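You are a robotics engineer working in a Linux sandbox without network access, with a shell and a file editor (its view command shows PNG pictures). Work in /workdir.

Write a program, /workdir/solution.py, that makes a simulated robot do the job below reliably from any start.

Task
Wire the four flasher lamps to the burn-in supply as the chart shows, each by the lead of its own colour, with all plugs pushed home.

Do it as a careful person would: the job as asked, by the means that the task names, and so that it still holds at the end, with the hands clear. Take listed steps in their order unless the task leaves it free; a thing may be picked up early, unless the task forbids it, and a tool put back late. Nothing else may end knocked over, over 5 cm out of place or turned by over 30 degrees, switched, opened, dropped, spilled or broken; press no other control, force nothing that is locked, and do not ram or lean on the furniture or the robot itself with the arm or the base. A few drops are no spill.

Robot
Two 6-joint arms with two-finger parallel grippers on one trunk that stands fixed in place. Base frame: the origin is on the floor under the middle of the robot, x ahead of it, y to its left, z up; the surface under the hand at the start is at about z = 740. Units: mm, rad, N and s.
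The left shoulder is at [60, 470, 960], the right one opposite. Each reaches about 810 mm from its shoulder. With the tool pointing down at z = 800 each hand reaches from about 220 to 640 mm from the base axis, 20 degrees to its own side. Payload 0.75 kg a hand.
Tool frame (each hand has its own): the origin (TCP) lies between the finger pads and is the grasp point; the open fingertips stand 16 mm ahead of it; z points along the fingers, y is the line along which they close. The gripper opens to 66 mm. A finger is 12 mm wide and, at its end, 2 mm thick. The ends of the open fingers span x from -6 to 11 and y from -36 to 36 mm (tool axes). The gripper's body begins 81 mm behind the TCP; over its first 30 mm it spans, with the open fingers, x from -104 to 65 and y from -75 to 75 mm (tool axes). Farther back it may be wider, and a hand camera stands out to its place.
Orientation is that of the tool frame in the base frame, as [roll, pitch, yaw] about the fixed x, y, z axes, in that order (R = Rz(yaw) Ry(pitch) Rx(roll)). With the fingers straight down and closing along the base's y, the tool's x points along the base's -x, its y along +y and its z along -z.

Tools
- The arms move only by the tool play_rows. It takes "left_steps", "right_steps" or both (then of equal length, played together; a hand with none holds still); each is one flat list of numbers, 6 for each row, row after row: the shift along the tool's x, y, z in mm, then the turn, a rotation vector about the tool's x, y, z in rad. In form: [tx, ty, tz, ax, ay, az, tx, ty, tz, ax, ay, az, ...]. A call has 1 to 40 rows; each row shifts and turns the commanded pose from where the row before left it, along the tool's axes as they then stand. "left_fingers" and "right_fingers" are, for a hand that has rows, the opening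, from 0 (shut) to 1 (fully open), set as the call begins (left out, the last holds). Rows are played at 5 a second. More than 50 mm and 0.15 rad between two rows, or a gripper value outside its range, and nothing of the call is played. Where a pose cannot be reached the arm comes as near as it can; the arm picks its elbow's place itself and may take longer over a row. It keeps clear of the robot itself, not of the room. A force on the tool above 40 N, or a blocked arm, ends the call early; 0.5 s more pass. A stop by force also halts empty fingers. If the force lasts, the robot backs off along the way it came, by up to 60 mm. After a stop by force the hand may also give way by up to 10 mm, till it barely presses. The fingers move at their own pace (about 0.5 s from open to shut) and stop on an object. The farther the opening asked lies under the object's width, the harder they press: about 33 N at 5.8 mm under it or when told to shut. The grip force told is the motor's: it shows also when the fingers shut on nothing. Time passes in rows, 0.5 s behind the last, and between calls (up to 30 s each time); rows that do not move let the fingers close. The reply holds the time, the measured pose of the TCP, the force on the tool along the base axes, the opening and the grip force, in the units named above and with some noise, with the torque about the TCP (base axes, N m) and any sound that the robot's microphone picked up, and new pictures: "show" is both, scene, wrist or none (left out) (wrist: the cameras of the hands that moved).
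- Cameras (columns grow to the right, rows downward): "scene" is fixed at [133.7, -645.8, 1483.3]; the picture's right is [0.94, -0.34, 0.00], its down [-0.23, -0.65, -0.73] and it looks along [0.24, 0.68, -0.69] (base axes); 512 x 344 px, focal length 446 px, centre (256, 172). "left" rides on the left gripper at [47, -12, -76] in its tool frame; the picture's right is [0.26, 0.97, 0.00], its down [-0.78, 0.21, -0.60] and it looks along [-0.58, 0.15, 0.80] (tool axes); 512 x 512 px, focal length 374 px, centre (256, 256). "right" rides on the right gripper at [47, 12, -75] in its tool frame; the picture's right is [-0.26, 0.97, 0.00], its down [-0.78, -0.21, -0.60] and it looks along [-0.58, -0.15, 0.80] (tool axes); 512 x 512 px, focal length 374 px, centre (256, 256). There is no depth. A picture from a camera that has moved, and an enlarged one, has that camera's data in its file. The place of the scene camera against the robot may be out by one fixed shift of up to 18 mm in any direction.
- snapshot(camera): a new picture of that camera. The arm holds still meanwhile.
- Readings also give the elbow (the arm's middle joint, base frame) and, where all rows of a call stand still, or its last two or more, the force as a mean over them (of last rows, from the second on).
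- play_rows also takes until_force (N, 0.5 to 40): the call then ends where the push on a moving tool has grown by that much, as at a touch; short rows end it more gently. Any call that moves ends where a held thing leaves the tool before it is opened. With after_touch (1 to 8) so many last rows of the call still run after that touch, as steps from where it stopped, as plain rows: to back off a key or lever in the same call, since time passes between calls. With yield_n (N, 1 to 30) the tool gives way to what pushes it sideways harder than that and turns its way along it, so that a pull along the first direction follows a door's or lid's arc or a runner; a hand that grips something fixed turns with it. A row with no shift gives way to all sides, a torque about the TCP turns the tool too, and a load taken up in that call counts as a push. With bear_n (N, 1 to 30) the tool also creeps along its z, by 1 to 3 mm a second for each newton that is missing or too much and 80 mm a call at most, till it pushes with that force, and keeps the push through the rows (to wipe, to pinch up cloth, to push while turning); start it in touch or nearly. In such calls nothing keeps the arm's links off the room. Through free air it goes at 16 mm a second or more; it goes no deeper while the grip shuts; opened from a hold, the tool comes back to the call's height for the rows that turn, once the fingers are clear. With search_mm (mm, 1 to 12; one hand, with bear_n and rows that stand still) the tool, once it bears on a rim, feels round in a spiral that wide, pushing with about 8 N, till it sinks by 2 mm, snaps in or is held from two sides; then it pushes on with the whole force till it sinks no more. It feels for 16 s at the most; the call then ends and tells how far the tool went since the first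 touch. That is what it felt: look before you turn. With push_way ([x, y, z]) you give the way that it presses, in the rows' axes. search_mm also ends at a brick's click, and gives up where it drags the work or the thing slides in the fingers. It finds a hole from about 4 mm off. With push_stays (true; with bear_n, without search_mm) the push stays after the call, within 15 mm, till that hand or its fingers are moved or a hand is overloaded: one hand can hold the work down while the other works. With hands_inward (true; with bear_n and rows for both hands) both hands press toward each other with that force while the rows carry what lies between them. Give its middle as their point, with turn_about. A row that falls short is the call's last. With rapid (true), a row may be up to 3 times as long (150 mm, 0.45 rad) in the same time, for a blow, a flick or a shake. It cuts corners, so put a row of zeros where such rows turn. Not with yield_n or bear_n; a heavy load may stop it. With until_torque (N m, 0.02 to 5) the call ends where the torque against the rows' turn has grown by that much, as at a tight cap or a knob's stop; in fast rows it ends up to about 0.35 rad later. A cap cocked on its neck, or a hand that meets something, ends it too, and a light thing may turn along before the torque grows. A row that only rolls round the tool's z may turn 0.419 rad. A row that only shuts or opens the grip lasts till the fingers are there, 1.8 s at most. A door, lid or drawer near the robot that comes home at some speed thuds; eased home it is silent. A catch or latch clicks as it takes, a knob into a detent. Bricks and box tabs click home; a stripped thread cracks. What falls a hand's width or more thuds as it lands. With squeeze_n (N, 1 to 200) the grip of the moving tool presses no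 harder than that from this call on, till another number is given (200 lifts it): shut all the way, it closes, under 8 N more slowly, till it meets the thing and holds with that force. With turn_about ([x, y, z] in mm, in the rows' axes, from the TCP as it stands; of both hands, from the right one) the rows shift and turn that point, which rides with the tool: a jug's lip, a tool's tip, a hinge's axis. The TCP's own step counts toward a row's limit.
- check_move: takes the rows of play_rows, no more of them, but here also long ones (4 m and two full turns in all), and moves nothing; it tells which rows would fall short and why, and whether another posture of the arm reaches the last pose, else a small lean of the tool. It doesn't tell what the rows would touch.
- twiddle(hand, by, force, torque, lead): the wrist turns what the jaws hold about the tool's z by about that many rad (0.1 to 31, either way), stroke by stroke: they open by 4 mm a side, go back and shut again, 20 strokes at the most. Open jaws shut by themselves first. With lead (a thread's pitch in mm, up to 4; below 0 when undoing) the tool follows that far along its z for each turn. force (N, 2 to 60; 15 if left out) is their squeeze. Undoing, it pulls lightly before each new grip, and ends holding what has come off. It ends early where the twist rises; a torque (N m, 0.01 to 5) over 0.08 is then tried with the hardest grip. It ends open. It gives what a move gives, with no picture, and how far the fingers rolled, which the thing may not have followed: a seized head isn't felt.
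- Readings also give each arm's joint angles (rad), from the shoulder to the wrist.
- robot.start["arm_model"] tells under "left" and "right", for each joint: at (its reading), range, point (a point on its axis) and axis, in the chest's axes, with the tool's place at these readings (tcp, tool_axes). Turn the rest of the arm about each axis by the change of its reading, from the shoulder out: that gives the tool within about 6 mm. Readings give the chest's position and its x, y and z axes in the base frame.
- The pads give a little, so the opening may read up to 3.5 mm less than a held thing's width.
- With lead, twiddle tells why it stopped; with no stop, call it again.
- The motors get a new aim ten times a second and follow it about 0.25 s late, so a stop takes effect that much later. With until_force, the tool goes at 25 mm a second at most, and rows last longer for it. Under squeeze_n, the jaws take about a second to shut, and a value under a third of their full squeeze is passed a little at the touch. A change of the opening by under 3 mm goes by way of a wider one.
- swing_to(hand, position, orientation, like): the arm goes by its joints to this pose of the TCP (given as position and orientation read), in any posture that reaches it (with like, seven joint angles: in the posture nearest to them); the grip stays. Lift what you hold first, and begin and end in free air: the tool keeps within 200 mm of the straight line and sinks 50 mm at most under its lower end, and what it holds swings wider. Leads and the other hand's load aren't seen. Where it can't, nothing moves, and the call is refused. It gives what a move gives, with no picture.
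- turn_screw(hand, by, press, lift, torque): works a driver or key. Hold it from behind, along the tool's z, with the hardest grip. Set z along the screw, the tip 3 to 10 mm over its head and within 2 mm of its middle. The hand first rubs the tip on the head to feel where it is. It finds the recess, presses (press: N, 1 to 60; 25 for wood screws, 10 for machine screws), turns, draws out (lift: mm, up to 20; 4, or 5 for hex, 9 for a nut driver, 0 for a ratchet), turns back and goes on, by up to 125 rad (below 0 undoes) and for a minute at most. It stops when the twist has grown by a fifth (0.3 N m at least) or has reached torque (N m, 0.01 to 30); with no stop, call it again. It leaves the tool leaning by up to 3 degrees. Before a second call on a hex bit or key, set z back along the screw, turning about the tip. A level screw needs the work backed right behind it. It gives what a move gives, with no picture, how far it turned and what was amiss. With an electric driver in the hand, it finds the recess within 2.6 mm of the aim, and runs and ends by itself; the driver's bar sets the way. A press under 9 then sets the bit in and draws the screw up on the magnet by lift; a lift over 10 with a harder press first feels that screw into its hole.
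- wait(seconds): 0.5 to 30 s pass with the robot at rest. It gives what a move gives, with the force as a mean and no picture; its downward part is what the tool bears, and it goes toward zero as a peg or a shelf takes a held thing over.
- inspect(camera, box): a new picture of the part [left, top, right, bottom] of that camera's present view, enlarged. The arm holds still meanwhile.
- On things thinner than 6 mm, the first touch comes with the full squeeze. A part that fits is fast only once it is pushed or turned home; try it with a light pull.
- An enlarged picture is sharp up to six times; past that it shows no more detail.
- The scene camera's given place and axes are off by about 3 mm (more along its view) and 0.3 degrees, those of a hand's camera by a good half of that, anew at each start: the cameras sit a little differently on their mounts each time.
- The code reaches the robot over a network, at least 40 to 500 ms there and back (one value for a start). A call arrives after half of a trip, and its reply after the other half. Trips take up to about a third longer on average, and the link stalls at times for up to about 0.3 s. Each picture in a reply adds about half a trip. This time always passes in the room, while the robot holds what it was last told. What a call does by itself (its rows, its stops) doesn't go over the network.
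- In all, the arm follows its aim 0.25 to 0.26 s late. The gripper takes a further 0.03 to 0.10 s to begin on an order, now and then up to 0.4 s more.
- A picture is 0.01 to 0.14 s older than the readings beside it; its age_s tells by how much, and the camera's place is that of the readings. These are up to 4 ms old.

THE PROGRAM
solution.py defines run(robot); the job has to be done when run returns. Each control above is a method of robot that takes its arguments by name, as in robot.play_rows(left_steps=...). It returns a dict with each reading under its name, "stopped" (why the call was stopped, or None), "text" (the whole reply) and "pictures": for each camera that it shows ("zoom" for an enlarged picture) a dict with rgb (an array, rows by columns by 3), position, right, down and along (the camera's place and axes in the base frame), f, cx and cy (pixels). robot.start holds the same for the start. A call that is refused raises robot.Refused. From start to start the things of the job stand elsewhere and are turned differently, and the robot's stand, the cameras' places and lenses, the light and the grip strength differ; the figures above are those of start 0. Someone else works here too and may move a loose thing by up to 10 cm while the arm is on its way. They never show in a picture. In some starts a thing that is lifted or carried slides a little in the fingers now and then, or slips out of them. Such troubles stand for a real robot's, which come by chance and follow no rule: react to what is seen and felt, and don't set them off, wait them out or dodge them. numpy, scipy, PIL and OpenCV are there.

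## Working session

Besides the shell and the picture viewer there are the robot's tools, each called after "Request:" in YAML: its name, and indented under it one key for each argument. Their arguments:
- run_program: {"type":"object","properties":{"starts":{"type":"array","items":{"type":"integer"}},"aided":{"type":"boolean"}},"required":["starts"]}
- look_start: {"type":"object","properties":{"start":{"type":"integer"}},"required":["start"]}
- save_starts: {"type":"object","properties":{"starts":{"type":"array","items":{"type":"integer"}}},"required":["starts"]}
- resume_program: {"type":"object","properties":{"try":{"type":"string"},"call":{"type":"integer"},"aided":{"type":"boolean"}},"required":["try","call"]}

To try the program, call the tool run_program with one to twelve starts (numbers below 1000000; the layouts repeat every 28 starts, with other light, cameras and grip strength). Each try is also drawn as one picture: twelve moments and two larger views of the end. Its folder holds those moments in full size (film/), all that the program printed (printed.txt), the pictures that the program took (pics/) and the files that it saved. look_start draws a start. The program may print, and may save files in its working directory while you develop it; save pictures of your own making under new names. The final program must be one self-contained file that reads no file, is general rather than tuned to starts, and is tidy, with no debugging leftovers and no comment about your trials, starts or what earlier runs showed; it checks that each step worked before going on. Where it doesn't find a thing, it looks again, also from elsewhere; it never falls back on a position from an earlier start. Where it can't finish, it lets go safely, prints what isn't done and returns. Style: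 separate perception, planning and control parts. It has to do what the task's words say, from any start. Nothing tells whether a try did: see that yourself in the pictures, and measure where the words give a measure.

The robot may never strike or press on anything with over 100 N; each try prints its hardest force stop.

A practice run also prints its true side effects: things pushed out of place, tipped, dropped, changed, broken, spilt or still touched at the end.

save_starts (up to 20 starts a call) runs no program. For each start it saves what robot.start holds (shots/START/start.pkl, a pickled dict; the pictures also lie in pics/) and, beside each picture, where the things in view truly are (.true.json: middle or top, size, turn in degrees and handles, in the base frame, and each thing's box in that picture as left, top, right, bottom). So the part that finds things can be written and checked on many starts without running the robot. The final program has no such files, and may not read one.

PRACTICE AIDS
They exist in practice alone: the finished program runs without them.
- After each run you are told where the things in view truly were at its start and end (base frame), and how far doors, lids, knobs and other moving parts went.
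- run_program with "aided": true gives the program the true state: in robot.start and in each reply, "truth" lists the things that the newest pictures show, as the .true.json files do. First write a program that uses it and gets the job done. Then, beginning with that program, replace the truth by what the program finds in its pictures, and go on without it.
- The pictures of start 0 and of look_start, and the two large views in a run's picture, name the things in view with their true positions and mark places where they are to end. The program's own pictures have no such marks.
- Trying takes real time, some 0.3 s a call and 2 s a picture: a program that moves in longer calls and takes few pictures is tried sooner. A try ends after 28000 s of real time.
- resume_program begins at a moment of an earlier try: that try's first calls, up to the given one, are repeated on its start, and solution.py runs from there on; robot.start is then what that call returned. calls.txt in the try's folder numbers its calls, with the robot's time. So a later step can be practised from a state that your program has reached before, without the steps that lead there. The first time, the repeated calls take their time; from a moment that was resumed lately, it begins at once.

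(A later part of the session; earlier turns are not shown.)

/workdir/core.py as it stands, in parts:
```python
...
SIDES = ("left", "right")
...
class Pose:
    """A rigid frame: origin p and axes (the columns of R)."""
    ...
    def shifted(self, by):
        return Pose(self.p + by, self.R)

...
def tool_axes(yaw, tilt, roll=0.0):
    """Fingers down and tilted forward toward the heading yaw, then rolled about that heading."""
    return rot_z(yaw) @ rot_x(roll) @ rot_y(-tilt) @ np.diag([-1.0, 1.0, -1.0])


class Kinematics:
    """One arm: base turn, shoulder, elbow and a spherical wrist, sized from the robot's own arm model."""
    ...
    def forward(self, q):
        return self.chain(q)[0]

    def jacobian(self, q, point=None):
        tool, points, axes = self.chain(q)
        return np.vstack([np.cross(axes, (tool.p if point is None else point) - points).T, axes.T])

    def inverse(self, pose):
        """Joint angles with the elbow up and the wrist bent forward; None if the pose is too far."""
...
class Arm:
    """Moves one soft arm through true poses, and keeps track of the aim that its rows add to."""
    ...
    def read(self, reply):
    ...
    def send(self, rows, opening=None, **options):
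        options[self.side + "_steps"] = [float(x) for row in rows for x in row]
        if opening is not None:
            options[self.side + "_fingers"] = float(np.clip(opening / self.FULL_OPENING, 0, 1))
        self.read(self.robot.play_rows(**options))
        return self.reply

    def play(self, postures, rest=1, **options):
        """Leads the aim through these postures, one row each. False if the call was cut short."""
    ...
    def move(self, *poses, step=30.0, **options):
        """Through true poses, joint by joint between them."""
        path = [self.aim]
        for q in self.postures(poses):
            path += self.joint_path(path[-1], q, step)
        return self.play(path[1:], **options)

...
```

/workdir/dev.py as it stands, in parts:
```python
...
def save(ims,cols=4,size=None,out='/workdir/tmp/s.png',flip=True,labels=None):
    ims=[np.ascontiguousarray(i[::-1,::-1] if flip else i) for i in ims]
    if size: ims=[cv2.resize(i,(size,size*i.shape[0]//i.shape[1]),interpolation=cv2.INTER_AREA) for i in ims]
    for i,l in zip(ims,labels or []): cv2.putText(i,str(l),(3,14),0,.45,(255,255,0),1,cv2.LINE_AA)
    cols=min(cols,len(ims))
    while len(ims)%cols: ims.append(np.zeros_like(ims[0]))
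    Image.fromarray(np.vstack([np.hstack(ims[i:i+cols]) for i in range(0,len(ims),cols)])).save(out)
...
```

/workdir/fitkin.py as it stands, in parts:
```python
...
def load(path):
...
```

```bash
cd /workdir && cat src/c_colour.py src/d_plug.py src/m_arm.py dev.py solution.py
```

```text
HUES = {"red": (0, 20), "yellow": (48, 20), "green": (135, 38), "blue": (222, 22)}    # middle and half-width, degrees


def white_gains(pictures):
    """Channel gains that make the brightest unclipped surface, the chart's paper, white."""
    pixels = np.concatenate([rgb[::4, ::4].reshape(-1, 3) for rgb in pictures]).astype(float)
    pixels = pixels[pixels.max(1) < 250]
    paper = np.median(pixels[pixels.min(1) >= np.percentile(pixels.min(1), 94)], 0)
    return (paper.mean() / paper).astype(np.float32)


def colour_share(hsv, colour):
    """From 0 to 1, how surely each pixel shows a lead's colour."""
    middle, half = HUES[colour]
    off = np.abs((hsv[..., 0] - middle + 180) % 360 - 180)
    strength = hsv[..., 1] * hsv[..., 2] / (hsv[..., 2] + 0.05)
    return np.clip((half + 6 - off) / 12, 0, 1) * np.clip((strength - 0.22) / 0.36, 0, 1)


# ======================================================================================
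# Perception: plugs
# ======================================================================================
# A plug's frame lies in the middle of the body's front face, with x along the pin and z through a flat side.

PLUG_HALF, PLUG_BODY, PLUG_TAPER, PLUG_BOOT, PIN = 6.0, 21.6, 25.8, 37.0, 9.4
PIN_TIP = np.array([PIN, 0.0, 0.0])


def section(x, half, radius):
    """Points round a square with rounded corners, across the plug's axis at x."""
    return [(x, a * (half - radius + radius * np.cos(t)), b * (half - radius + radius * np.sin(t)))
            for a in (-1, 1) for b in (-1, 1) for t in np.linspace(0, np.pi / 2, 5)]


BODY_POINTS = np.array(section(0, 5.4, 2.45) + section(-0.8, PLUG_HALF, 2.65) + section(-PLUG_BODY, PLUG_HALF, 2.65)
                       + section(-PLUG_TAPER, 4.8, 3.1))
BOOT_POINTS = np.array(section(-PLUG_TAPER, 3.75, 3.75) + section(-PLUG_BOOT, 2.5, 2.5))
PIN_POINTS = np.array(section(0, 2.75, 2.75) + section(PIN - 2.4, 2.75, 2.75) + section(PIN, 1.6, 1.6))


def hull_of(view, pose, points):
    """The corners of a convex part's outline: their indices and pixels."""
    pixels = view.project(pose.to_world(points))
    order = cv2.convexHull(pixels.astype(np.float32), returnPoints=False).ravel()
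    return order, pixels[order]


def outline_of(view, pose, points, spacing=0.7):
    """Samples along a convex part's outline: where they are on the part, and the outward normals in the picture."""
    order, corners = hull_of(view, pose, points)
    edges = np.roll(corners, -1, 0) - corners
    lengths = np.linalg.norm(edges, axis=1) + 1e-9
    ends = np.cumsum(lengths)
    places = np.arange(0, ends[-1], spacing * view.f / max(view.depth(pose.p), 20))
    edge = np.searchsorted(ends, places)
    share = (1 - (ends[edge] - places) / lengths[edge])[:, None]
    samples = points[order[edge]] * (1 - share) + points[np.roll(order, -1)[edge]] * share
    normals = edges[edge, ::-1] * [1, -1] / lengths[edge, None]
    inward = np.sum(normals * (corners[edge] - corners.mean(0)), 1) < 0
    return samples, np.where(inward[:, None], -normals, normals)


def plug_outline(view, pose):
    """Outline samples of the coloured body and boot, without those that lie on another part."""
    parts = (BODY_POINTS, BOOT_POINTS, PIN_POINTS)
    hulls = [hull_of(view, pose, part)[1].astype(np.float32) for part in parts]
    per_mm = view.f / max(view.depth(pose.p), 20)
    from_front = pose.to_local(view.pose.p)[0] > 0
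    found = []
    for k, covers in ((0, (1, 2) if from_front else (1,)), (1, (0,))):
        samples, normals = outline_of(view, pose, parts[k])
        pixels = view.project(pose.to_world(samples))
        keep = [all(cv2.pointPolygonTest(hulls[c], tuple(pixel), True) < -0.4 * per_mm for c in covers)
                for pixel in pixels.tolist()]
        keep = np.array(keep) & (samples[:, 0] > 1.5 - PLUG_BOOT) & view.sees(pose.to_world(samples), 2)
        found.append(np.hstack([samples, normals])[keep])
    found = np.vstack(found)
    return found[:, :3], found[:, 3:]


def sample(image, pixels):
    return ndimage.map_coordinates(image, [pixels[..., 1], pixels[..., 0]], order=1, mode="nearest")


def find_edges(image, pixels, normals, reach, width):
    """Along each normal, the offset and the height of the best step from high inside to low outside."""
    pitch = width / 3
    count = int(np.ceil(reach / pitch))
    offsets = np.arange(-count - 4, count + 5) * pitch
    profiles = sample(image, pixels[:, None] + normals[:, None] * offsets[:, None])
    steps = ndimage.correlate1d(profiles, np.array([1, 1, 1, 0, -1, -1, -1]) / 3, axis=1)[:, 3:-3]
    offsets = offsets[3:-3]
    best = np.argmax((steps * (1 - 0.4 * (offsets / offsets[-1]) ** 2))[:, 1:-1], 1) + 1
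    a, b, c = (steps[np.arange(len(best)), best + k] for k in (-1, 0, 1))
    shift = np.clip(0.5 * (c - a) / np.maximum(2 * b - a - c, 1e-6), -1, 1)
    return offsets[best] + shift * pitch, b


def fit_plug(shots, colour, place, x, spread, reaches=(5, 4, 3, 2, 1.5, 1, 0.7), shown=None):
    """Fits a plug's outline in some pictures.

    place(x) gives its pose from the unknowns x, which may stray from their first value by about spread.
    Returns the unknowns and the share of the outline that meets an edge.
    """
    first, x, share = np.array(x, float), np.array(x, float), 0.0
    for reach in reaches:
        pose, edges = place(x), []
        for view in shots:
            samples, normals = plug_outline(view, pose)
            if shown is not None:
                keep = shown(samples)
                samples, normals = samples[keep], normals[keep]
            if len(samples) < 10:
                continue
            per_mm = view.f / view.depth(pose.p)
            pixels = view.project(pose.to_world(samples))
            offset, height = find_edges(view.colour(colour), pixels, normals, reach * per_mm + 1,
                                        max(1.5, 0.3 * reach * per_mm))
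            edges.append((view, samples, normals, pixels + offset[:, None] * normals,
                          np.clip(height / 0.4 - 0.3, 0, 1), per_mm))
        if not edges:
            return x, 0.0

        def misses(values):
            at = place(values)
            return np.concatenate([np.sum((view.project(at.to_world(samples)) - targets) * normals, 1) / per_mm
                                   for view, samples, normals, targets, _, per_mm in edges])

        trust = np.concatenate([edge[4] for edge in edges])
        grain = np.concatenate([np.full(len(edge[4]), 0.1 + 0.35 / edge[5]) for edge in edges])
        for _ in range(3):
            miss = misses(x)
            jac = np.array([(misses(x + d) - miss) for d in np.diag(spread) * 0.01]).T / 0.01
            weight = trust / (grain ** 2 + (0.15 * reach) ** 2 + miss ** 2) / 8
            x += spread * np.linalg.solve(jac.T @ (jac * weight[:, None]) + np.eye(len(x)),
                                          -jac.T @ (weight * miss) - (x - first) / spread)
        share = float(np.mean(trust * (np.abs(misses(x)) < 0.25 + 2 * grain)))
    return x, share


# ======================================================================================
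# Control: one arm
# ======================================================================================

class Failed(Exception):
    """A step did not work; the message says which."""


class Arm:
    """Moves one soft arm through true poses, and keeps track of the aim that its rows add to."""

    FULL_OPENING = 66.0
    STICKING = np.array([0.008, 0.027, 0.014, 0.004, 0.004, 0.006])    # rad of aim that a joint's reversal takes

    def __init__(self, robot, side):
        self.robot, self.side = robot, side
        start = robot.start
        self.kin = Kinematics(start["arm_model"][side], start["chest position"])
        self.read(start)
        self.aim = self.q.copy()
        self.way = np.zeros(6)
        self.model = ArmModel(self.kin, self.kin.forward(self.q).inv() * View(start["pictures"][side], side, None).pose)

    def read(self, reply):
        side = self.side
        self.reply = reply
        self.reading = Pose(reply[side + "_position"],
                            Rotation.from_euler("xyz", reply[side + "_orientation"]).as_matrix())
        q = self.kin.inverse(self.reading)
        self.q = np.array(reply[side + "_joint angles"])[Kinematics.JOINTS] if q is None else q
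        self.width = reply[side + "_gripper_width"]
        self.force = np.array(reply.get(side + "_mean force", reply[side + "_force"]), float)

    @property
    def pose(self):
        return self.model.tool(self.q)

    def view_of(self, reply, name):
        """A reply's picture at its true pose. The picture's own axes give the newest angles of the wrist."""
        if self.side + "_position" in reply:
            self.read(reply)
        view = View(reply["pictures"][name], self.side, self.q)
        axes = view.pose.R @ self.model.mount.R.T
        q = self.kin.inverse(Pose(self.reading.p + self.kin.hand * (axes - self.reading.R)[:, 2], axes))
        if q is not None:
            view.q = self.q = q
        view.pose = self.model.camera(view.q)
        return view

    def look(self):
        return self.view_of(self.robot.snapshot(camera=self.side), self.side)

    def zoom(self, point, span):
        """An enlarged picture that covers span mm around a point."""
        lens = self.robot.start["pictures"][self.side]
        size = lens["rgb"].shape[0]
        x, y, z = self.model.camera(self.q).to_local(point)
        half = int(np.clip(lens["f"] * span / max(z, 30) / 2, size / 12, size / 2))
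        u, v = np.clip(np.array([lens["cx"], lens["cy"]]) + lens["f"] * np.array([x, y]) / max(z, 30), half, size - half)
        box = [int(u) - half, int(v) - half, int(u) + half, int(v) + half]
        return self.view_of(self.robot.inspect(camera=self.side, box=box), "zoom")

    def send(self, rows, opening=None, **options):
        options[self.side + "_steps"] = [float(x) for row in rows for x in row]
        if opening is not None:
            options[self.side + "_fingers"] = float(np.clip(opening / self.FULL_OPENING, 0, 1))
        self.read(self.robot.play_rows(**options))
        return self.reply

    def play(self, postures, rest=1, **options):
        """Leads the aim through these postures, one row each. False if the call was cut short."""
        for first in range(0, len(postures), 36):
            part, rows = postures[first:first + 36], []
            before = self.kin.forward(self.aim)
            for q in part:
                after = self.kin.forward(q)
                step = before.inv() * after
                rows.append(np.r_[step.p, log_rot(step.R)])
                before = after
            q_before = self.q
            reply = self.send(rows + [np.zeros(6)] * rest, **options)
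            self.aim = np.array(part[-1])
            moved = np.abs(self.q - q_before) > 0.002
            self.way[moved] = np.sign(self.q - q_before)[moved]
            if reply["stopped"] or any("out of reach" in key for key in reply):
                self.forget_aim()
                return False
        return True

    def forget_aim(self):
        """After a stop or a call that steers itself, the aim lies where the arm is."""
        self.aim, self.way = self.q.copy(), np.zeros(6)

    def joint_path(self, start, goal, step):
        count = 1
        while True:
            path = [start + (goal - start) * k / count for k in range(count + 1)]
            poses = [self.kin.forward(q) for q in path]
            need = max(max(np.linalg.norm(b.p - a.p) / step, np.linalg.norm(log_rot(a.R.T @ b.R)) / 0.12)
                       for a, b in zip(poses, poses[1:]))
            if need <= 1:
                return path[1:]
            count = max(count + 1, int(count * need))

    def postures(self, poses):
        result = [self.model.joints_for(pose) for pose in poses]
        if any(self.kin.margin(q) < -0.07 for q in result):
            raise Failed(f"the {self.side} hand can't reach a pose on its way")
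        return result

    def move(self, *poses, step=30.0, **options):
        """Through true poses, joint by joint between them."""
        path = [self.aim]
        for q in self.postures(poses):
            path += self.joint_path(path[-1], q, step)
        return self.play(path[1:], **options)

    def creep(self, pose, step=8.0, **options):
        """A short move to a true pose that allows for the lag and the sticking of each joint."""
        miss = self.postures([pose])[0] - self.q
        way = np.where(np.abs(miss) > 0.0015, np.sign(miss), 0)
        slack = 0.4 * self.STICKING * (way - self.way) * (way != 0)
        self.way[way != 0] = way[way != 0]
        return self.play(self.joint_path(self.aim, self.aim + miss + slack, step), **options)

    def settle(self, pose, within=0.8, tries=6, point=(0, 0, 0)):
        """Corrects the pose until that point of the tool is within so many mm of its place. Returns the miss."""
        for attempt in range(tries + 1):
            miss = np.linalg.norm(self.pose.to_world(point) - pose.to_world(point))
            if miss <= within or attempt == tries or not self.creep(pose):
                return miss

    def grip(self, opening, rows=3, **options):
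        self.send([np.zeros(6)] * rows, opening, **options)
        return self.width


import sys,pickle,time; sys.path.insert(0,'/workdir')
from core import *
np.set_printoptions(precision=2,suppress=True,linewidth=170)
def arms_cal(robot,start):
    A={s:Arm(robot,s) for s in SIDES}
    m=pickle.load(open(f'/workdir/runs/005_start{start}/calib.pkl','rb'))[0]
    for s in SIDES: A[s].model.errors=m[s].errors
    return A
from PIL import Image
def draw_plug(v,pose,im=None,k=1):
    import core
    if im is None: im=cv2.resize(v.rgb,None,fx=k,fy=k,interpolation=cv2.INTER_CUBIC)
    for part,c in ((core.BODY_POINTS,(255,255,255)),(core.BOOT_POINTS,(255,0,255)),(core.PIN_POINTS,(0,255,255))):
        h=hull_of(v,pose,part)[1]; cv2.polylines(im,[np.int32(np.clip((h+.5)*k-.5,-5000,5000)*16)],True,c,1,cv2.LINE_AA,4)
    return im
def save(ims,cols=4,size=None,out='/workdir/tmp/s.png',flip=True,labels=None):
    ims=[np.ascontiguousarray(i[::-1,::-1] if flip else i) for i in ims]
    if size: ims=[cv2.resize(i,(size,size*i.shape[0]//i.shape[1]),interpolation=cv2.INTER_AREA) for i in ims]
    for i,l in zip(ims,labels or []): cv2.putText(i,str(l),(3,14),0,.45,(255,255,0),1,cv2.LINE_AA)
    cols=min(cols,len(ims))
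    while len(ims)%cols: ims.append(np.zeros_like(ims[0]))
    Image.fromarray(np.vstack([np.hstack(ims[i:i+cols]) for i in range(0,len(ims),cols)])).save(out)
class Resumed:
    """robot with the original start's model and the resumed readings"""
    def __init__(s,robot,start):
        s._r=robot; s0=pickle.load(open(f'/workdir/shots/{start}/start.pkl','rb')); s.start=s0; s.now=robot.start
    def __getattr__(s,k): return getattr(s._r,k)
def gains_for(start):
    log=pickle.load(open(f'/workdir/runs/005_start{start}/log.pkl','rb'))
    return {s:white_gains([r['pictures'][s]['rgb'] for r in log if s in r['pictures']]) for s in SIDES}
BASEKEYS=set('stopped text time_s pictures truth'.split())
def extra(r): return {k:v for k,v in r.items() if k not in BASEKEYS and not k.startswith(('left_','right_','chest')) and 'allow a turn' not in k}
import sys; sys.path.insert(0,'/workdir')
from dev import *
def run(robot):
    A=arms_cal(robot,0); L,R=A['left'],A['right']; log=[]; rng=np.random.default_rng(0)
    R.move(Pose([280,-400,1000],tool_axes(0,0.2)))
    for P,n,amp in ((Pose([290,30,755],tool_axes(0,.2)),np.array([0,0,-1.]),30),(Pose([508,30,778],tool_axes(0,.6,-.3)),np.array([.9,.43,0]),30)):
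        L.move(P.shifted([-50,0,70]),opening=0); L.move(P.shifted(-n*10)); L.settle(P,2,2); q0=L.q.copy()
        for k in range(26):
            a=min(1,(k+1)/5)*amp*(1 if k<5 else rng.uniform(.6,1.2))
            d=n*a+(rng.normal(size=3)*3 if k>=5 else 0); w=rng.normal(size=3)*0.015*(k>=14)
            q=L.kin.inverse(Pose(L.kin.forward(q0).p+d,exp_rot(w)@L.kin.forward(q0).R))
            ok=L.play(L.joint_path(L.aim,q,10),rest=3)
            log.append((L.aim.copy(),L.q.copy(),L.force.copy(),L.reply['left_wrist_torque']))
            if k%3==0: print(L.pose.p-P.p,L.force,L.reply['left_wrist_torque'],(L.aim-L.q)*1000)
            if not ok: break
        L.move(P.shifted(-n*10)); L.move(P.shifted([-50,0,70]))
    pickle.dump(log,open('log.pkl','wb'))
```

```bash
cd /workdir && cat > t_k.py <<'E'
from dev import *
s0=pickle.load(open('shots/0/start.pkl','rb'))
kin=Kinematics(s0['arm_model']['left'],s0['chest position'])
log=pickle.load(open('runs/011_start0/log.pkl','rb'))
for aim,q,f,t in log:
    J=kin.jacobian(q)
    print(kin.forward(q).p, 'lag',(aim-q)*1000,'F',f,'T',np.array(t),'JtF',-J[:3].T@f/1000)
E
python3 t_k.py; ls runs; cat runs/011_start0/calls.txt | head -20
```

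```text
[296.9  29.7 759.6] lag [  0.    12.97  -0.67  -3.42 -11.7    5.12] F [-5.37  8.95  8.19] T [-0.02  0.06 -0.05] JtF [-0.24  2.01 -1.88 -0.21 -1.91  0.  ]
[297.1  29.4 759.5] lag [ -0.55  22.79   4.17  -6.34 -29.65   9.95] F [-8.43 15.51 18.13] T [ 0.05  0.25 -0.1 ] JtF [-0.04  5.51 -2.13 -0.09 -3.27 -0.  ]
[297.1  29.3 759.5] lag [ -0.75  35.44   3.69  -9.7  -41.73  16.8 ] F [-10.75  20.22  26.25] T [ 0.08  0.36 -0.16] JtF [ 0.06  8.51 -2.09  0.01 -4.24 -0.  ]
[297.   29.5 759.6] lag [0. 0. 0. 0. 0. 0.] F [-13.72  24.25  31.83] T [-0.04  0.03 -0.04] JtF [-0.3  10.3  -2.54 -0.09 -5.13 -0.  ]
[509.5  25.  782.6] lag [ -7.66   4.25  -5.32 -18.11  -4.43   5.96] F [-6.31  6.74  1.94] T [-0.04 -0.02 -0.02] JtF [ 0.22 -0.41 -2.27 -0.23 -1.22  0.  ]
[509.8  25.  782.7] lag [-17.13   9.38 -14.95 -11.22  -4.32  -1.8 ] F [-9.55  8.16  4.13] T [-0.01  0.03  0.  ] JtF [-0.58  0.4  -2.5  -0.33 -1.38  0.  ]
[509.7  23.6 782.3] lag [-27.78  10.42 -15.34 -20.74 -11.12   2.9 ] F [-15.92  12.31   7.81] T [-0.01  0.01  0.03] JtF [-1.57  1.43 -3.5  -0.53 -2.03  0.  ]
[509.9  22.6 781.6] lag [-38.51  11.78 -19.71 -15.81 -13.91  -3.95] F [-17.84  12.91   8.99] T [0.04 0.02 0.03] JtF [-2.17  1.87 -3.61 -0.61 -2.11  0.  ]
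[510.   21.1 781.1] lag [-47.5   13.81 -23.21 -26.65 -14.03   5.05] F [-22.58  16.02  11.04] T [0.01 0.03 0.04] JtF [-2.93  2.19 -4.59 -0.78 -2.66  0.  ]
[510.1  20.7 780.8] lag [-56.71  19.39 -24.07 -25.54 -21.81   2.4 ] F [-25.29  15.84  13.8 ] T [0.23 0.13 0.14] JtF [-4.23  3.65 -4.11 -0.87 -2.49  0.  ]
[510.2  20.6 780.9] lag [-43.34  15.25 -24.03 -29.76 -17.88  13.56] F [-25.51  18.01  12.92] T [ 0.06  0.06 -0.03] JtF [-3.36  2.78 -4.98 -0.88 -2.99  0.  ]
[510.1  20.6 780.9] lag [-47.05   5.15  -7.33 -33.58 -27.02  15.84] F [-19.68  11.08  11.92] T [0.24 0.15 0.1 ] JtF [-3.86  3.76 -2.44 -0.67 -1.66  0.  ]
[509.9  20.5 781. ] lag [-39.69  13.91 -10.77 -32.4  -25.63  13.84] F [-19.45  11.27  12.71] T [0.3  0.28 0.19] JtF [-3.67  4.27 -2.16 -0.61 -1.59 -0.  ]
[509.8  19.3 780.4] lag [-40.23   5.52   0.93 -31.5  -20.68  18.34] F [-12.97   5.12  10.21] T [0.26 0.14 0.15] JtF [-3.54  4.27 -0.22 -0.38 -0.46  0.  ]
[509.5  19.  779.7] lag [-33.44  -3.56   2.46 -19.24  -3.92  11.47] F [-4.48 -2.09  4.79] T [0.09 0.08 0.04] JtF [-2.96  2.81  1.33 -0.16  0.66 -0.  ]
[509.5  19.3 779.4] lag [-36.2  -10.37   2.45 -18.16  -1.31   4.07] F [-3.88 -1.68  0.66] T [0.01 0.01 0.03] JtF [-2.5   0.2  -0.15 -0.29  0.3   0.  ]
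[510.   18.9 779.3] lag [-60.33   1.97 -22.92 -28.97 -16.47   3.52] F [-21.91  13.14   5.69] T [0.04 0.14 0.  ] JtF [-3.97 -0.76 -5.66 -1.05 -2.61 -0.  ]
[509.7  19.  779.2] lag [-49.15  -7.17   2.8  -26.49 -11.3   12.45] F [-8.74 -1.03  5.96] T [0.17 0.14 0.05] JtF [-4.4   2.91  0.6  -0.41  0.45  0.  ]
[510.   18.9 779.5] lag [-36.51  12.64 -22.86 -12.83  -6.01  -7.71] F [-18.45  12.81   8.39] T [-0.01  0.03 -0.02] JtF [-2.56  1.41 -3.88 -0.69 -2.22  0.  ]
[509.9  18.6 779.3] lag [-45.45   3.59 -13.83 -27.07 -16.42   2.21] F [-16.62   7.99   6.63] T [0.16 0.24 0.09] JtF [-3.91  1.17 -2.96 -0.76 -1.4  -0.  ]
[509.2  17.3 778.2] lag [-40.57 -10.75   6.46 -23.23 -15.8   13.21] F [-3.97 -2.79  3.1 ] T [0.15 0.09 0.02] JtF [-3.05  1.89  0.98 -0.22  0.68 -0.  ]
[509.7  22.4 776.8] lag [-25.49  -5.8  -12.22 -24.37  11.62  11.39] F [-4.44  0.62 -0.64] T [-0.07  0.02  0.01] JtF [-1.71 -1.02 -1.32 -0.33 -0.28  0.  ]
[510.   21.3 777. ] lag [-44.84  -5.37  -4.92 -42.55 -19.49  18.56] F [-15.11   6.67   4.97] T [0.06 0.19 0.04] JtF [-3.78  0.43 -2.99 -0.74 -1.14 -0.  ]
[509.4  20.8 776.2] lag [-31.05  -7.67   1.93 -21.78   0.91  15.72] F [-4.41 -2.4   3.44] T [0.21 0.06 0.03] JtF [-3.06  1.99  0.92 -0.18  0.67  0.  ]
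[510.   21.4 776.3] lag [-45.21   0.53 -24.75 -11.88  -7.91  -9.41] F [-14.17   8.85   0.92] T [-0.01  0.06  0.03] JtF [-2.37 -2.35 -4.79 -0.78 -2.04 -0.  ]
[510.3  20.6 776.1] lag [-55.36  -0.15 -13.85 -29.72 -20.54   7.55] F [-16.9    5.93   6.91] T [0.26 0.28 0.14] JtF [-4.92  1.54 -2.48 -0.83 -1.07 -0.  ]
[510.3  20.5 776.1] lag [-51.13  -2.84 -14.35 -24.13 -26.3    4.95] F [-16.43   6.23   8.44] T [0.37 0.28 0.22] JtF [-4.58  2.52 -1.9  -0.71 -0.98 -0.  ]
[510.2  19.9 775.8] lag [-52.46   4.68 -15.41 -52.82 -41.33  21.53] F [-23.39  12.25  12.37] T [0.45 0.35 0.32] JtF [-5.01  3.34 -3.41 -0.89 -1.94 -0.  ]
[510.4  20.3 776.2] lag [-50.75   9.6  -26.23 -40.84 -10.49  12.55] F [-22.99  13.82   8.39] T [-0.02  0.05 -0.02] JtF [-4.11  0.65 -5.09 -1.04 -2.61  0.  ]
[509.9  20.4 775.8] lag [-48.03  -6.73 -13.09 -17.77  -7.4    5.3 ] F [-11.01   1.36   5.34] T [0.32 0.14 0.09] JtF [-4.34  1.88 -0.7  -0.58 -0.17  0.  ]
002_start1
004_start0
005_start0
005_start18
006_start0
006_start5
007_start0
008_start0
009_start0
010_start0
011_start0
1 2.8 s play_rows
2 5.2 s play_rows
3 6.7 s play_rows
4 8.0 s play_rows
5 9.1 s play_rows
6 10.7 s play_rows
7 12.2 s play_rows
8 13.7 s play_rows
9 14.8 s play_rows
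10 15.9 s play_rows
11 17.5 s play_rows
12 20.0 s play_rows
13 21.5 s play_rows
14 22.9 s play_rows
15 24.0 s play_rows
16 25.5 s play_rows
17 27.1 s play_rows
18 28.6 s play_rows
19 30.1 s play_rows
20 31.7 s play_rows
```

```bash
cd /workdir && cat > t_k.py <<'E'
from dev import *
np.set_printoptions(precision=3)
s0=pickle.load(open('shots/0/start.pkl','rb'))
kin=Kinematics(s0['arm_model']['left'],s0['chest position'])
log=pickle.load(open('runs/011_start0/log.pkl','rb'))
log=[l for i,l in enumerate(log) if i!=3]
lag=np.array([a-q for a,q,f,t in log])*1000
tf=np.array([-kin.jacobian(q)[:3].T@f/1000 for a,q,f,t in log])
tt=np.array([-kin.jacobian(q)[3:].T@np.array(t) for a,q,f,t in log])
for j in range(6):
    for name,X in (('F',[tf[:,j]]),('F+T',[tf[:,j]+tt[:,j]]),('F,T',[tf[:,j],tt[:,j]])):
        X=np.array(X+[np.ones(len(lag))]).T
        c,*_=np.linalg.lstsq(X,lag[:,j],rcond=None)
        print(j,name,'K',1000/c[:-1],'off',c[-1],'rms',np.std(X@c-lag[:,j]))
# wrench implied by lag under guessed K
for K in ([43,265,227,10,37,10.4],[90,265,227,35,70,10.4]):
  print(K)
  for a,q,f,t in log[::3]:
    J=kin.jacobian(q).copy(); J[:3]/=1000
    print(np.linalg.solve(J.T,-np.array(K)*(a-q)),f,t)
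E
python3 t_k.py
```

```text
0 F K [96.915] off -7.40694665909062 rms 5.8836476903099335
0 F+T K [92.407] off -6.482288338018147 rms 5.7932518323436355
0 F,T K [90.147 58.638] off -6.002931429545876 rms 5.779161035854825
1 F K [333.291] off -0.8255611151581266 rms 8.596419453277619
1 F+T K [308.162] off -0.7868199047095363 rms 8.379080954843989
1 F,T K [243.44   32.298] off 2.034065573292009 rms 7.413254140611949
2 F K [213.747] off 0.4490708892135883 rms 5.466573781716799
2 F+T K [211.044] off 1.3710631127157717 rms 5.445120995450728
2 F,T K [211.514 296.455] off 1.1212465562124896 rms 5.440873604546829
3 F K [44.153] off -11.30726927396126 rms 8.50056537251031
3 F+T K [44.882] off -10.493538980246441 rms 8.316446564635351
3 F,T K [47.116 26.122] off -10.341657273298841 rms 8.2756047024348
4 F K [202.395] off -7.930324563393823 rms 9.799168258334529
4 F+T K [170.377] off -5.672929455012701 rms 9.044650708476029
4 F,T K [164.507  21.251] off 1.0976956748854565 rms 5.574417376046289
5 F K [7.645e+18] off 7.978533757436142 rms 7.686635999614351
5 F+T K [40.247] off 7.933226700013516 rms 7.558925719735654
5 F,T K [-1.518e+17  4.025e+01] off 7.933226700013513 rms 7.558925719735653
[43, 265, 227, 10, 37, 10.4]
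[-3.504  7.987  8.166 -1.171 -0.107 -0.35 ] [-5.37  8.95  8.19] [-0.02, 0.06, -0.05]
[-6.609  7.259  3.396 -0.839 -0.132 -0.652] [-6.31  6.74  1.94] [-0.04, -0.02, -0.02]
[-26.78   26.16    8.461  -3.351  -2.886  -1.444] [-17.84  12.91   8.99] [0.04, 0.02, 0.03]
[-31.999  32.661  11.403  -4.13   -2.83   -2.187] [-25.51  18.01  12.92] [0.06, 0.06, -0.03]
[-1.701 -2.673  5.095  1.313  1.453  0.239] [-12.97   5.12  10.21] [0.26, 0.14, 0.15]
[-25.55   22.497   3.901  -2.994  -2.858  -1.192] [-21.91  13.14   5.69] [0.04, 0.14, 0.0]
[-16.631  13.847   4.209  -1.569  -1.441  -0.677] [-16.62   7.99   6.63] [0.16, 0.24, 0.09]
[-1.354 -3.413 -0.231  1.128  1.135  0.215] [-15.11   6.67   4.97] [0.06, 0.19, 0.04]
[-14.684  10.275   2.649  -0.968  -1.13   -0.409] [-16.9    5.93   6.91] [0.26, 0.28, 0.14]
[-32.158  32.564   8.425  -4.627  -3.182  -2.388] [-22.99  13.82   8.39] [-0.02, 0.05, -0.02]
[90, 265, 227, 35, 70, 10.4]
[-3.248  6.909  8.961 -0.62   0.169 -0.207] [-5.37  8.95  8.19] [-0.02, 0.06, -0.05]
[-5.317  5.401  4.604 -0.431  1.186 -0.752] [-6.31  6.74  1.94] [-0.04, -0.02, -0.02]
[-27.507  21.88    9.932  -2.308  -1.906  -1.003] [-17.84  12.91   8.99] [0.04, 0.02, 0.03]
[-31.662  27.142  13.689  -2.848  -0.874  -1.891] [-25.51  18.01  12.92] [0.06, 0.06, -0.03]
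[-0.841 -8.493  7.675  2.763  3.67   0.579] [-12.97   5.12  10.21] [0.26, 0.14, 0.15]
[-26.475  16.276   6.002  -1.674  -1.195  -0.811] [-21.91  13.14   5.69] [0.04, 0.14, 0.0]
[-16.743   8.476   6.249  -0.348   0.254  -0.346] [-16.62   7.99   6.63] [0.16, 0.24, 0.09]
[  0.21  -10.109   2.897   2.685   4.102   0.419] [-15.11   6.67   4.97] [0.06, 0.19, 0.04]
[-15.025   3.899   4.97    0.495   0.736   0.014] [-16.9    5.93   6.91] [0.26, 0.28, 0.14]
[-31.798  26.895  10.682  -3.634  -0.839  -2.382] [-22.99  13.82   8.39] [-0.02, 0.05, -0.02]
```

```bash
cd /workdir && cat >> t_k.py <<'E'
print('----')
for name in ('pinv_v','full'):
    X=[];Y=[]
    for a,q,f,t in log:
        J=kin.jacobian(q).copy(); J[:3]/=1000
        M=np.linalg.pinv(J[:3].T) if name=='pinv_v' else np.linalg.inv(J.T)[:3]
        X.append(np.hstack([-M*(a-q),-M])); Y.append(f)
    X=np.vstack(X);Y=np.concatenate(Y)
    c=np.linalg.solve(X.T@X+np.diag([1e-7]*6+[1e-1]*6),X.T@Y)
    print(name,c,np.std(X@c-Y))
X=[];Y=[]
for a,q,f,t in log:
    J=kin.jacobian(q).copy(); J[:3]/=1000
    M=np.linalg.inv(J.T)[3:]
    X.append(np.hstack([-M*(a-q),-M])); Y.append(t)
X=np.vstack(X);Y=np.concatenate(Y)
c=np.linalg.solve(X.T@X+np.diag([1e-9]*6+[1e-3]*6),X.T@Y)
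print('T',c,np.std(X@c-Y),np.std(Y))
E
python3 t_k.py | sed -n '/----/,$p'
```

```text
----
pinv_v [ 88.173 160.945 119.761 189.46  141.031  -0.      0.099  -0.238   3.233  -1.456  -5.716   0.   ] 1.8830704660343969
full [ 63.605 192.86   46.528 -80.944   7.524  41.047   0.624   2.949   0.077  -3.127  -0.237  -1.655] 2.456856738192016
T [-2.306 19.396  0.808 -0.056  8.809  1.008  0.681  1.154 -0.052  0.082 -0.401 -0.006] 0.06960834022781552 0.11953448262046196
```

```bash
cd /workdir && cat > solution.py <<'E'
import sys; sys.path.insert(0,'/workdir')
from dev import *
def run(robot):
    A={s:Arm(robot,s) for s in SIDES}; L,R=A['left'],A['right']; log=[]; rng=np.random.default_rng(0)
    R.move(Pose([280,-400,1000],tool_axes(0,0.2)))
    for P in (Pose([430,30,830],tool_axes(0,.35,-.3)),Pose([400,250,830],tool_axes(0,.35,0))):
        L.move(P); q0=L.aim.copy(); log.append((L.aim.copy(),L.q.copy(),L.reply['time_s'],'big'))
        for k in range(3):
            L.read(robot.wait(seconds=1+k)); log.append((L.aim.copy(),L.q.copy(),L.reply['time_s'],'wait'))
        d=np.zeros(6)
        for k in range(45):
            d=0.85*d+rng.normal(size=6)*np.array([5,12,9,6,6,8])*1e-3*rng.choice([0.3,1])*(rng.random(6)<0.75)
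            L.play([q0+d],rest=1); log.append((L.aim.copy(),L.q.copy(),L.reply['time_s'],'small'))
            if k%9==8:
                L.read(robot.wait(seconds=1)); log.append((L.aim.copy(),L.q.copy(),L.reply['time_s'],'wait'))
    pickle.dump(log,open('log.pkl','wb'))
E
```

```text
(no output)
```

Request:
run_program:
  starts: [0]

```text
start 0: the program ran to its end; ended at 143 s after 109 calls; force stops 0; side effects: none; picture: runs/012_start0/film.png
truly, at the start (base frame, mm): blue lead middle [336.0, 239.0, 742.0]; blue plug middle [332.0, 115.0, 746.0], turned 105.0 degrees; blue plug middle [375.0, 122.0, 746.0], turned 105.0 degrees; yellow lead middle [490.0, 100.0, 742.0]; yellow plug middle [434.0, 2.0, 746.0], turned 52.0 degrees; yellow plug middle [470.0, -24.0, 746.0], turned 60.0 degrees; green lead middle [427.0, -312.0, 742.0]; green plug middle [379.0, -198.0, 746.0], turned -72.0 degrees; green plug middle [421.0, -189.0, 746.0], turned -86.0 degrees; red lead middle [395.0, -178.0, 744.0]; red plug middle [373.0, -57.0, 746.0], turned -104.0 degrees; red plug middle [417.0, -60.0, 746.0], turned -72.0 degrees; parts holder middle [483.0, 408.0, 748.0], turned -90.0 degrees
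truly, at the end (base frame, mm): blue lead middle [336.0, 239.0, 742.0]; blue plug middle [332.0, 115.0, 746.0], turned 105.0 degrees; blue plug middle [375.0, 122.0, 746.0], turned 105.0 degrees; yellow lead middle [490.0, 100.0, 742.0]; yellow plug middle [434.0, 2.0, 746.0], turned 52.0 degrees; yellow plug middle [470.0, -24.0, 746.0], turned 60.0 degrees; green lead middle [427.0, -312.0, 742.0]; green plug middle [379.0, -198.0, 746.0], turned -72.0 degrees; green plug middle [421.0, -189.0, 746.0], turned -86.0 degrees; red lead middle [395.0, -178.0, 744.0]; red plug middle [373.0, -57.0, 746.0], turned -104.0 degrees; red plug middle [417.0, -60.0, 746.0], turned -72.0 degrees; orange terminal plug middle [483.0, 385.0, 760.0], turned 90.0 degrees; black knob middle [353.0, 415.0, 749.0], turned -90.0 degrees; timer card middle [525.0, 385.0, 769.0], turned -90.0 degrees; parts holder middle [483.0, 408.0, 748.0], turned -90.0 degrees
```

```bash
cd /workdir && cat > t_f.py <<'E'
from dev import *
import matplotlib; matplotlib.use('Agg'); import matplotlib.pyplot as plt
log=pickle.load(open('runs/012_start0/log.pkl','rb'))
A=np.array([l[0] for l in log]);Q=np.array([l[1] for l in log])
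fig,ax=plt.subplots(6,2,figsize=(14,12))
for c,s in enumerate((slice(0,54),slice(54,108))):
    for j in range(6):
        a0=A[s][0,j]
        ax[j,c].plot((A[s,j]-a0)*1e3,'.-'); ax[j,c].plot((Q[s,j]-a0)*1e3,'.-'); ax[j,c].grid()
        for i,l in enumerate(log[s]):
            if l[3]=='wait': ax[j,c].axvline(i,color='k',alpha=.1)
plt.tight_layout(); plt.savefig('tmp/s.png',dpi=80)
E
python3 t_f.py
```

```text
Traceback (most recent call last):
  File "/workdir/t_f.py", line 2, in <module>
    import matplotlib; matplotlib.use('Agg'); import matplotlib.pyplot as plt
    ^^^^^^^^^^^^^^^^^
ModuleNotFoundError: No module named 'matplotlib'
```

View /workdir/tmp/s.png

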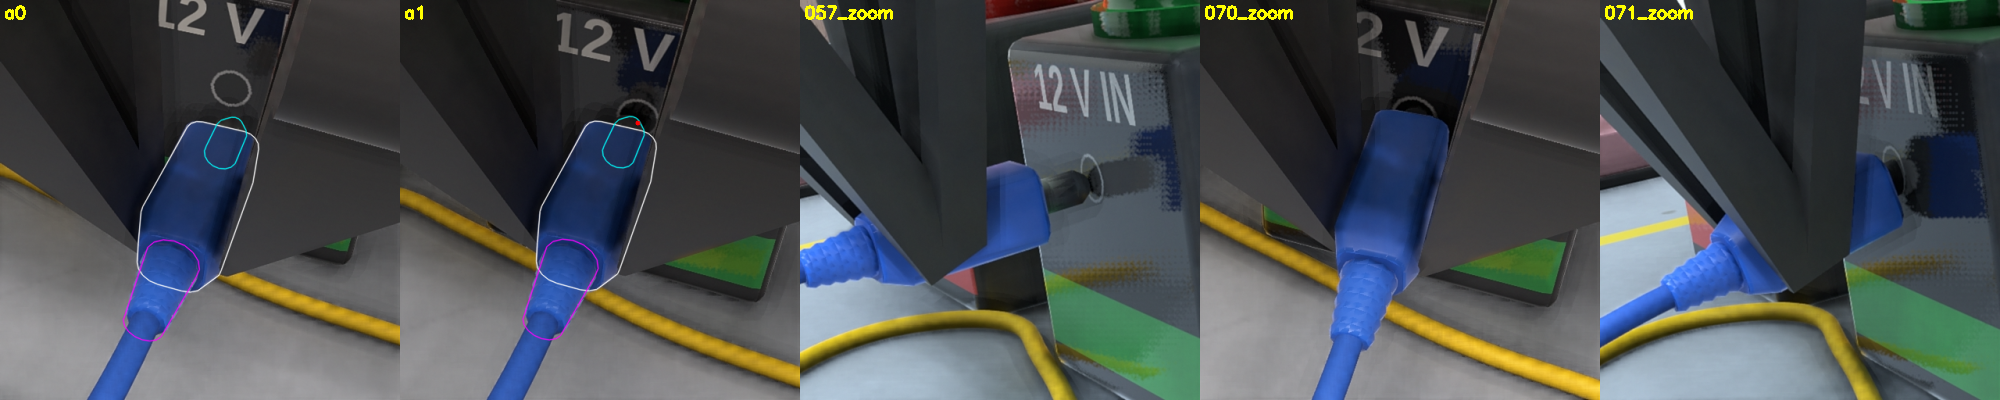

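```bash
cd /workdir && cat >> dev.py <<'E'
def plot(series,w=700,h=170,marks=(),title=''):
    im=np.full((h,w,3),255,np.uint8); lo=min(np.min(s) for s in series); hi=max(np.max(s) for s in series)+1e-9
    X=lambda i,n:int(30+i*(w-35)/max(n-1,1)); Y=lambda v:int(h-6-(v-lo)/(hi-lo)*(h-12))
    step=10**np.floor(np.log10(hi-lo)); step/=2 if (hi-lo)/step<3 else 1
    for v in np.arange(np.ceil(lo/step),hi/step)*step:
        cv2.line(im,(30,Y(v)),(w,Y(v)),(220,220,220)); cv2.putText(im,'%g'%v,(0,Y(v)+4),0,.35,(0,0,0),1,cv2.LINE_AA)
    for m in marks: cv2.line(im,(X(m,len(series[0])),0),(X(m,len(series[0])),h),(200,230,200))
    for s,c in zip(series,((0,0,255),(255,0,0),(0,160,0),(200,0,200),(0,0,0))):
        p=np.int32([(X(i,len(s)),Y(v)) for i,v in enumerate(s)]); cv2.polylines(im,[p],False,c,1,cv2.LINE_AA)
        for x in p: cv2.circle(im,tuple(int(t) for t in x),2,c,-1)
    cv2.putText(im,title,(35,12),0,.4,(0,0,0),1,cv2.LINE_AA)
    return im
E
cat > t_f.py <<'E'
from dev import *
log=pickle.load(open('runs/012_start0/log.pkl','rb'))
A=np.array([l[0] for l in log]);Q=np.array([l[1] for l in log]); ims=[]
for j in range(6):
    for s in (slice(0,54),slice(54,108)):
        a0=A[s][0,j]
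        ims.append(plot([(A[s,j]-a0)*1e3,(Q[s,j]-a0)*1e3],marks=[i for i,l in enumerate(log[s]) if l[3]=='wait'],title=f'j{j+1}'))
save(ims,2,flip=False)
E
python3 t_f.py
```

```text
(no output)
```

View /workdir/tmp/s.png

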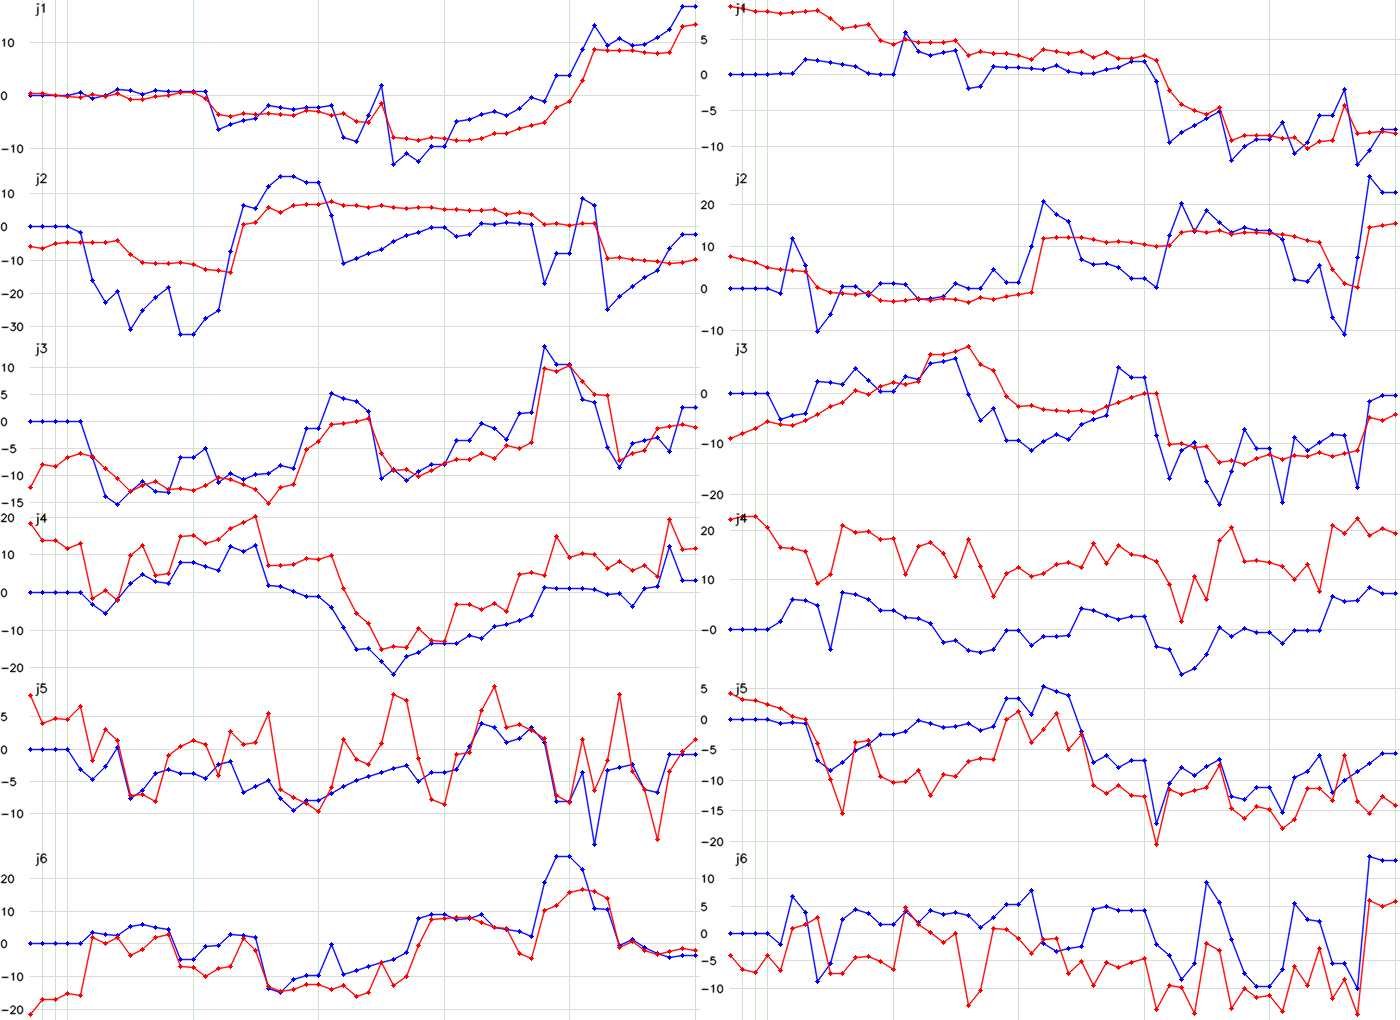

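```bash
cd /workdir && cat > solution.py <<'E'
import sys; sys.path.insert(0,'/workdir')
from dev import *
def run(robot):
    A={s:Arm(robot,s) for s in SIDES}; L,R=A['left'],A['right']; log=[]; rng=np.random.default_rng(0)
    R.move(Pose([280,-400,1000],tool_axes(0,0.2)))
    P=Pose([430,30,830],tool_axes(0,.35,-.3)); L.move(P); L.read(robot.wait(seconds=2))
    def rec(tag):
        log.append((L.aim.copy(),L.q.copy(),L.reply['time_s'],tag,R.kin.inverse(Pose(L.reply['right_position'],Rotation.from_euler("xyz", L.reply["right_orientation"]).as_matrix()))))
    rec('0')
    for k in range(8): L.send([np.zeros(6)]); rec('zero')
    for k in range(8): L.send([np.zeros(6)]*5); rec('zero5')
    for k in range(8): L.play([L.aim+[0,1e-4,0,0,0,0]],rest=0); rec('tiny')
    for k in range(8): L.play([L.aim+[0,1e-4,0,0,0,0]],rest=5); rec('tiny+5')
    d=L.kin.inverse(L.kin.forward(L.aim).shifted([1,0,0]))-L.aim
    for k in range(10): L.play([L.aim+d*1.5],rest=0); rec('fwd')
    for k in range(10): L.play([L.aim+d*1.5],rest=2); rec('fwd+2')
    for k in range(10): L.play([L.aim+d*1.5],rest=0,until_force=30); rec('fwd until')
    pickle.dump(log,open('log.pkl','wb'))
    print(L.reply['text'])
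E
```

```text
(no output)
```

Request:
run_program:
  starts: [0]

```text
start 0: the program ran to its end; ended at 84 s after 65 calls; force stops 0; side effects: none; picture: runs/013_start0/film.png
truly, at the start (base frame, mm): blue lead middle [336.0, 239.0, 742.0]; blue plug middle [332.0, 115.0, 746.0], turned 105.0 degrees; blue plug middle [375.0, 122.0, 746.0], turned 105.0 degrees; yellow lead middle [490.0, 100.0, 742.0]; yellow plug middle [434.0, 2.0, 746.0], turned 52.0 degrees; yellow plug middle [470.0, -24.0, 746.0], turned 60.0 degrees; green lead middle [427.0, -312.0, 742.0]; green plug middle [379.0, -198.0, 746.0], turned -72.0 degrees; green plug middle [421.0, -189.0, 746.0], turned -86.0 degrees; red lead middle [395.0, -178.0, 744.0]; red plug middle [373.0, -57.0, 746.0], turned -104.0 degrees; red plug middle [417.0, -60.0, 746.0], turned -72.0 degrees; parts holder middle [483.0, 408.0, 748.0], turned -90.0 degrees
truly, at the end (base frame, mm): blue lead middle [336.0, 239.0, 742.0]; blue plug middle [332.0, 115.0, 746.0], turned 105.0 degrees; blue plug middle [375.0, 122.0, 746.0], turned 105.0 degrees; yellow lead middle [490.0, 100.0, 742.0]; yellow plug middle [434.0, 2.0, 746.0], turned 52.0 degrees; yellow plug middle [470.0, -24.0, 746.0], turned 60.0 degrees; green lead middle [427.0, -312.0, 742.0]; green plug middle [379.0, -198.0, 746.0], turned -72.0 degrees; green plug middle [421.0, -189.0, 746.0], turned -86.0 degrees; red lead middle [395.0, -178.0, 744.0]; red plug middle [373.0, -57.0, 746.0], turned -104.0 degrees; red plug middle [417.0, -60.0, 746.0], turned -72.0 degrees; wiring chart middle [786.0, 56.0, 873.0], turned -91.0 degrees; scrap tray middle [433.0, -500.0, 755.0], turned -90.0 degrees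; orange terminal plug middle [483.0, 385.0, 760.0], turned 90.0 degrees; yellow fuse middle [439.0, 385.0, 760.0], turned 0.0 degrees
time_s: 84.0
left_position: [471.0, 31.6, 831.5]
left_orientation: [-2.822, 0.327, -3.039]
left_force: [-4.8, 5.0, 1.1]
left_wrist_torque: [-0.03, -0.02, 0.02]
left_gripper_width: 66.1
left_finger_force: 0.0
left_joint angles: [0.838, 0.733, 0.0, 1.293, -0.098, 0.67, 0.951]
left_elbow: [221.3, 290.8, 1144.3]
right_position: [279.5, -398.4, 999.5]
right_orientation: [3.131, 0.197, 3.14]
right_force: [-0.2, -0.4, -0.6]
right_wrist_torque: [0.02, -0.03, -0.01]
right_gripper_width: 65.8
right_finger_force: 0.1
right_joint angles: [0.367, -0.536, 0.0, 2.283, -0.065, 1.206, 0.384]
right_elbow: [-37.6, -508.9, 1247.4]
left joints allow a turn about the tool's z of: [4.014, -2.094]
chest position: [-0.0, -0.0, 959.9]
chest axes: [[1.0, 0.0, 0.0], [0.0, 1.0, 0.0], [0.0, 0.0, 1.0]]
```

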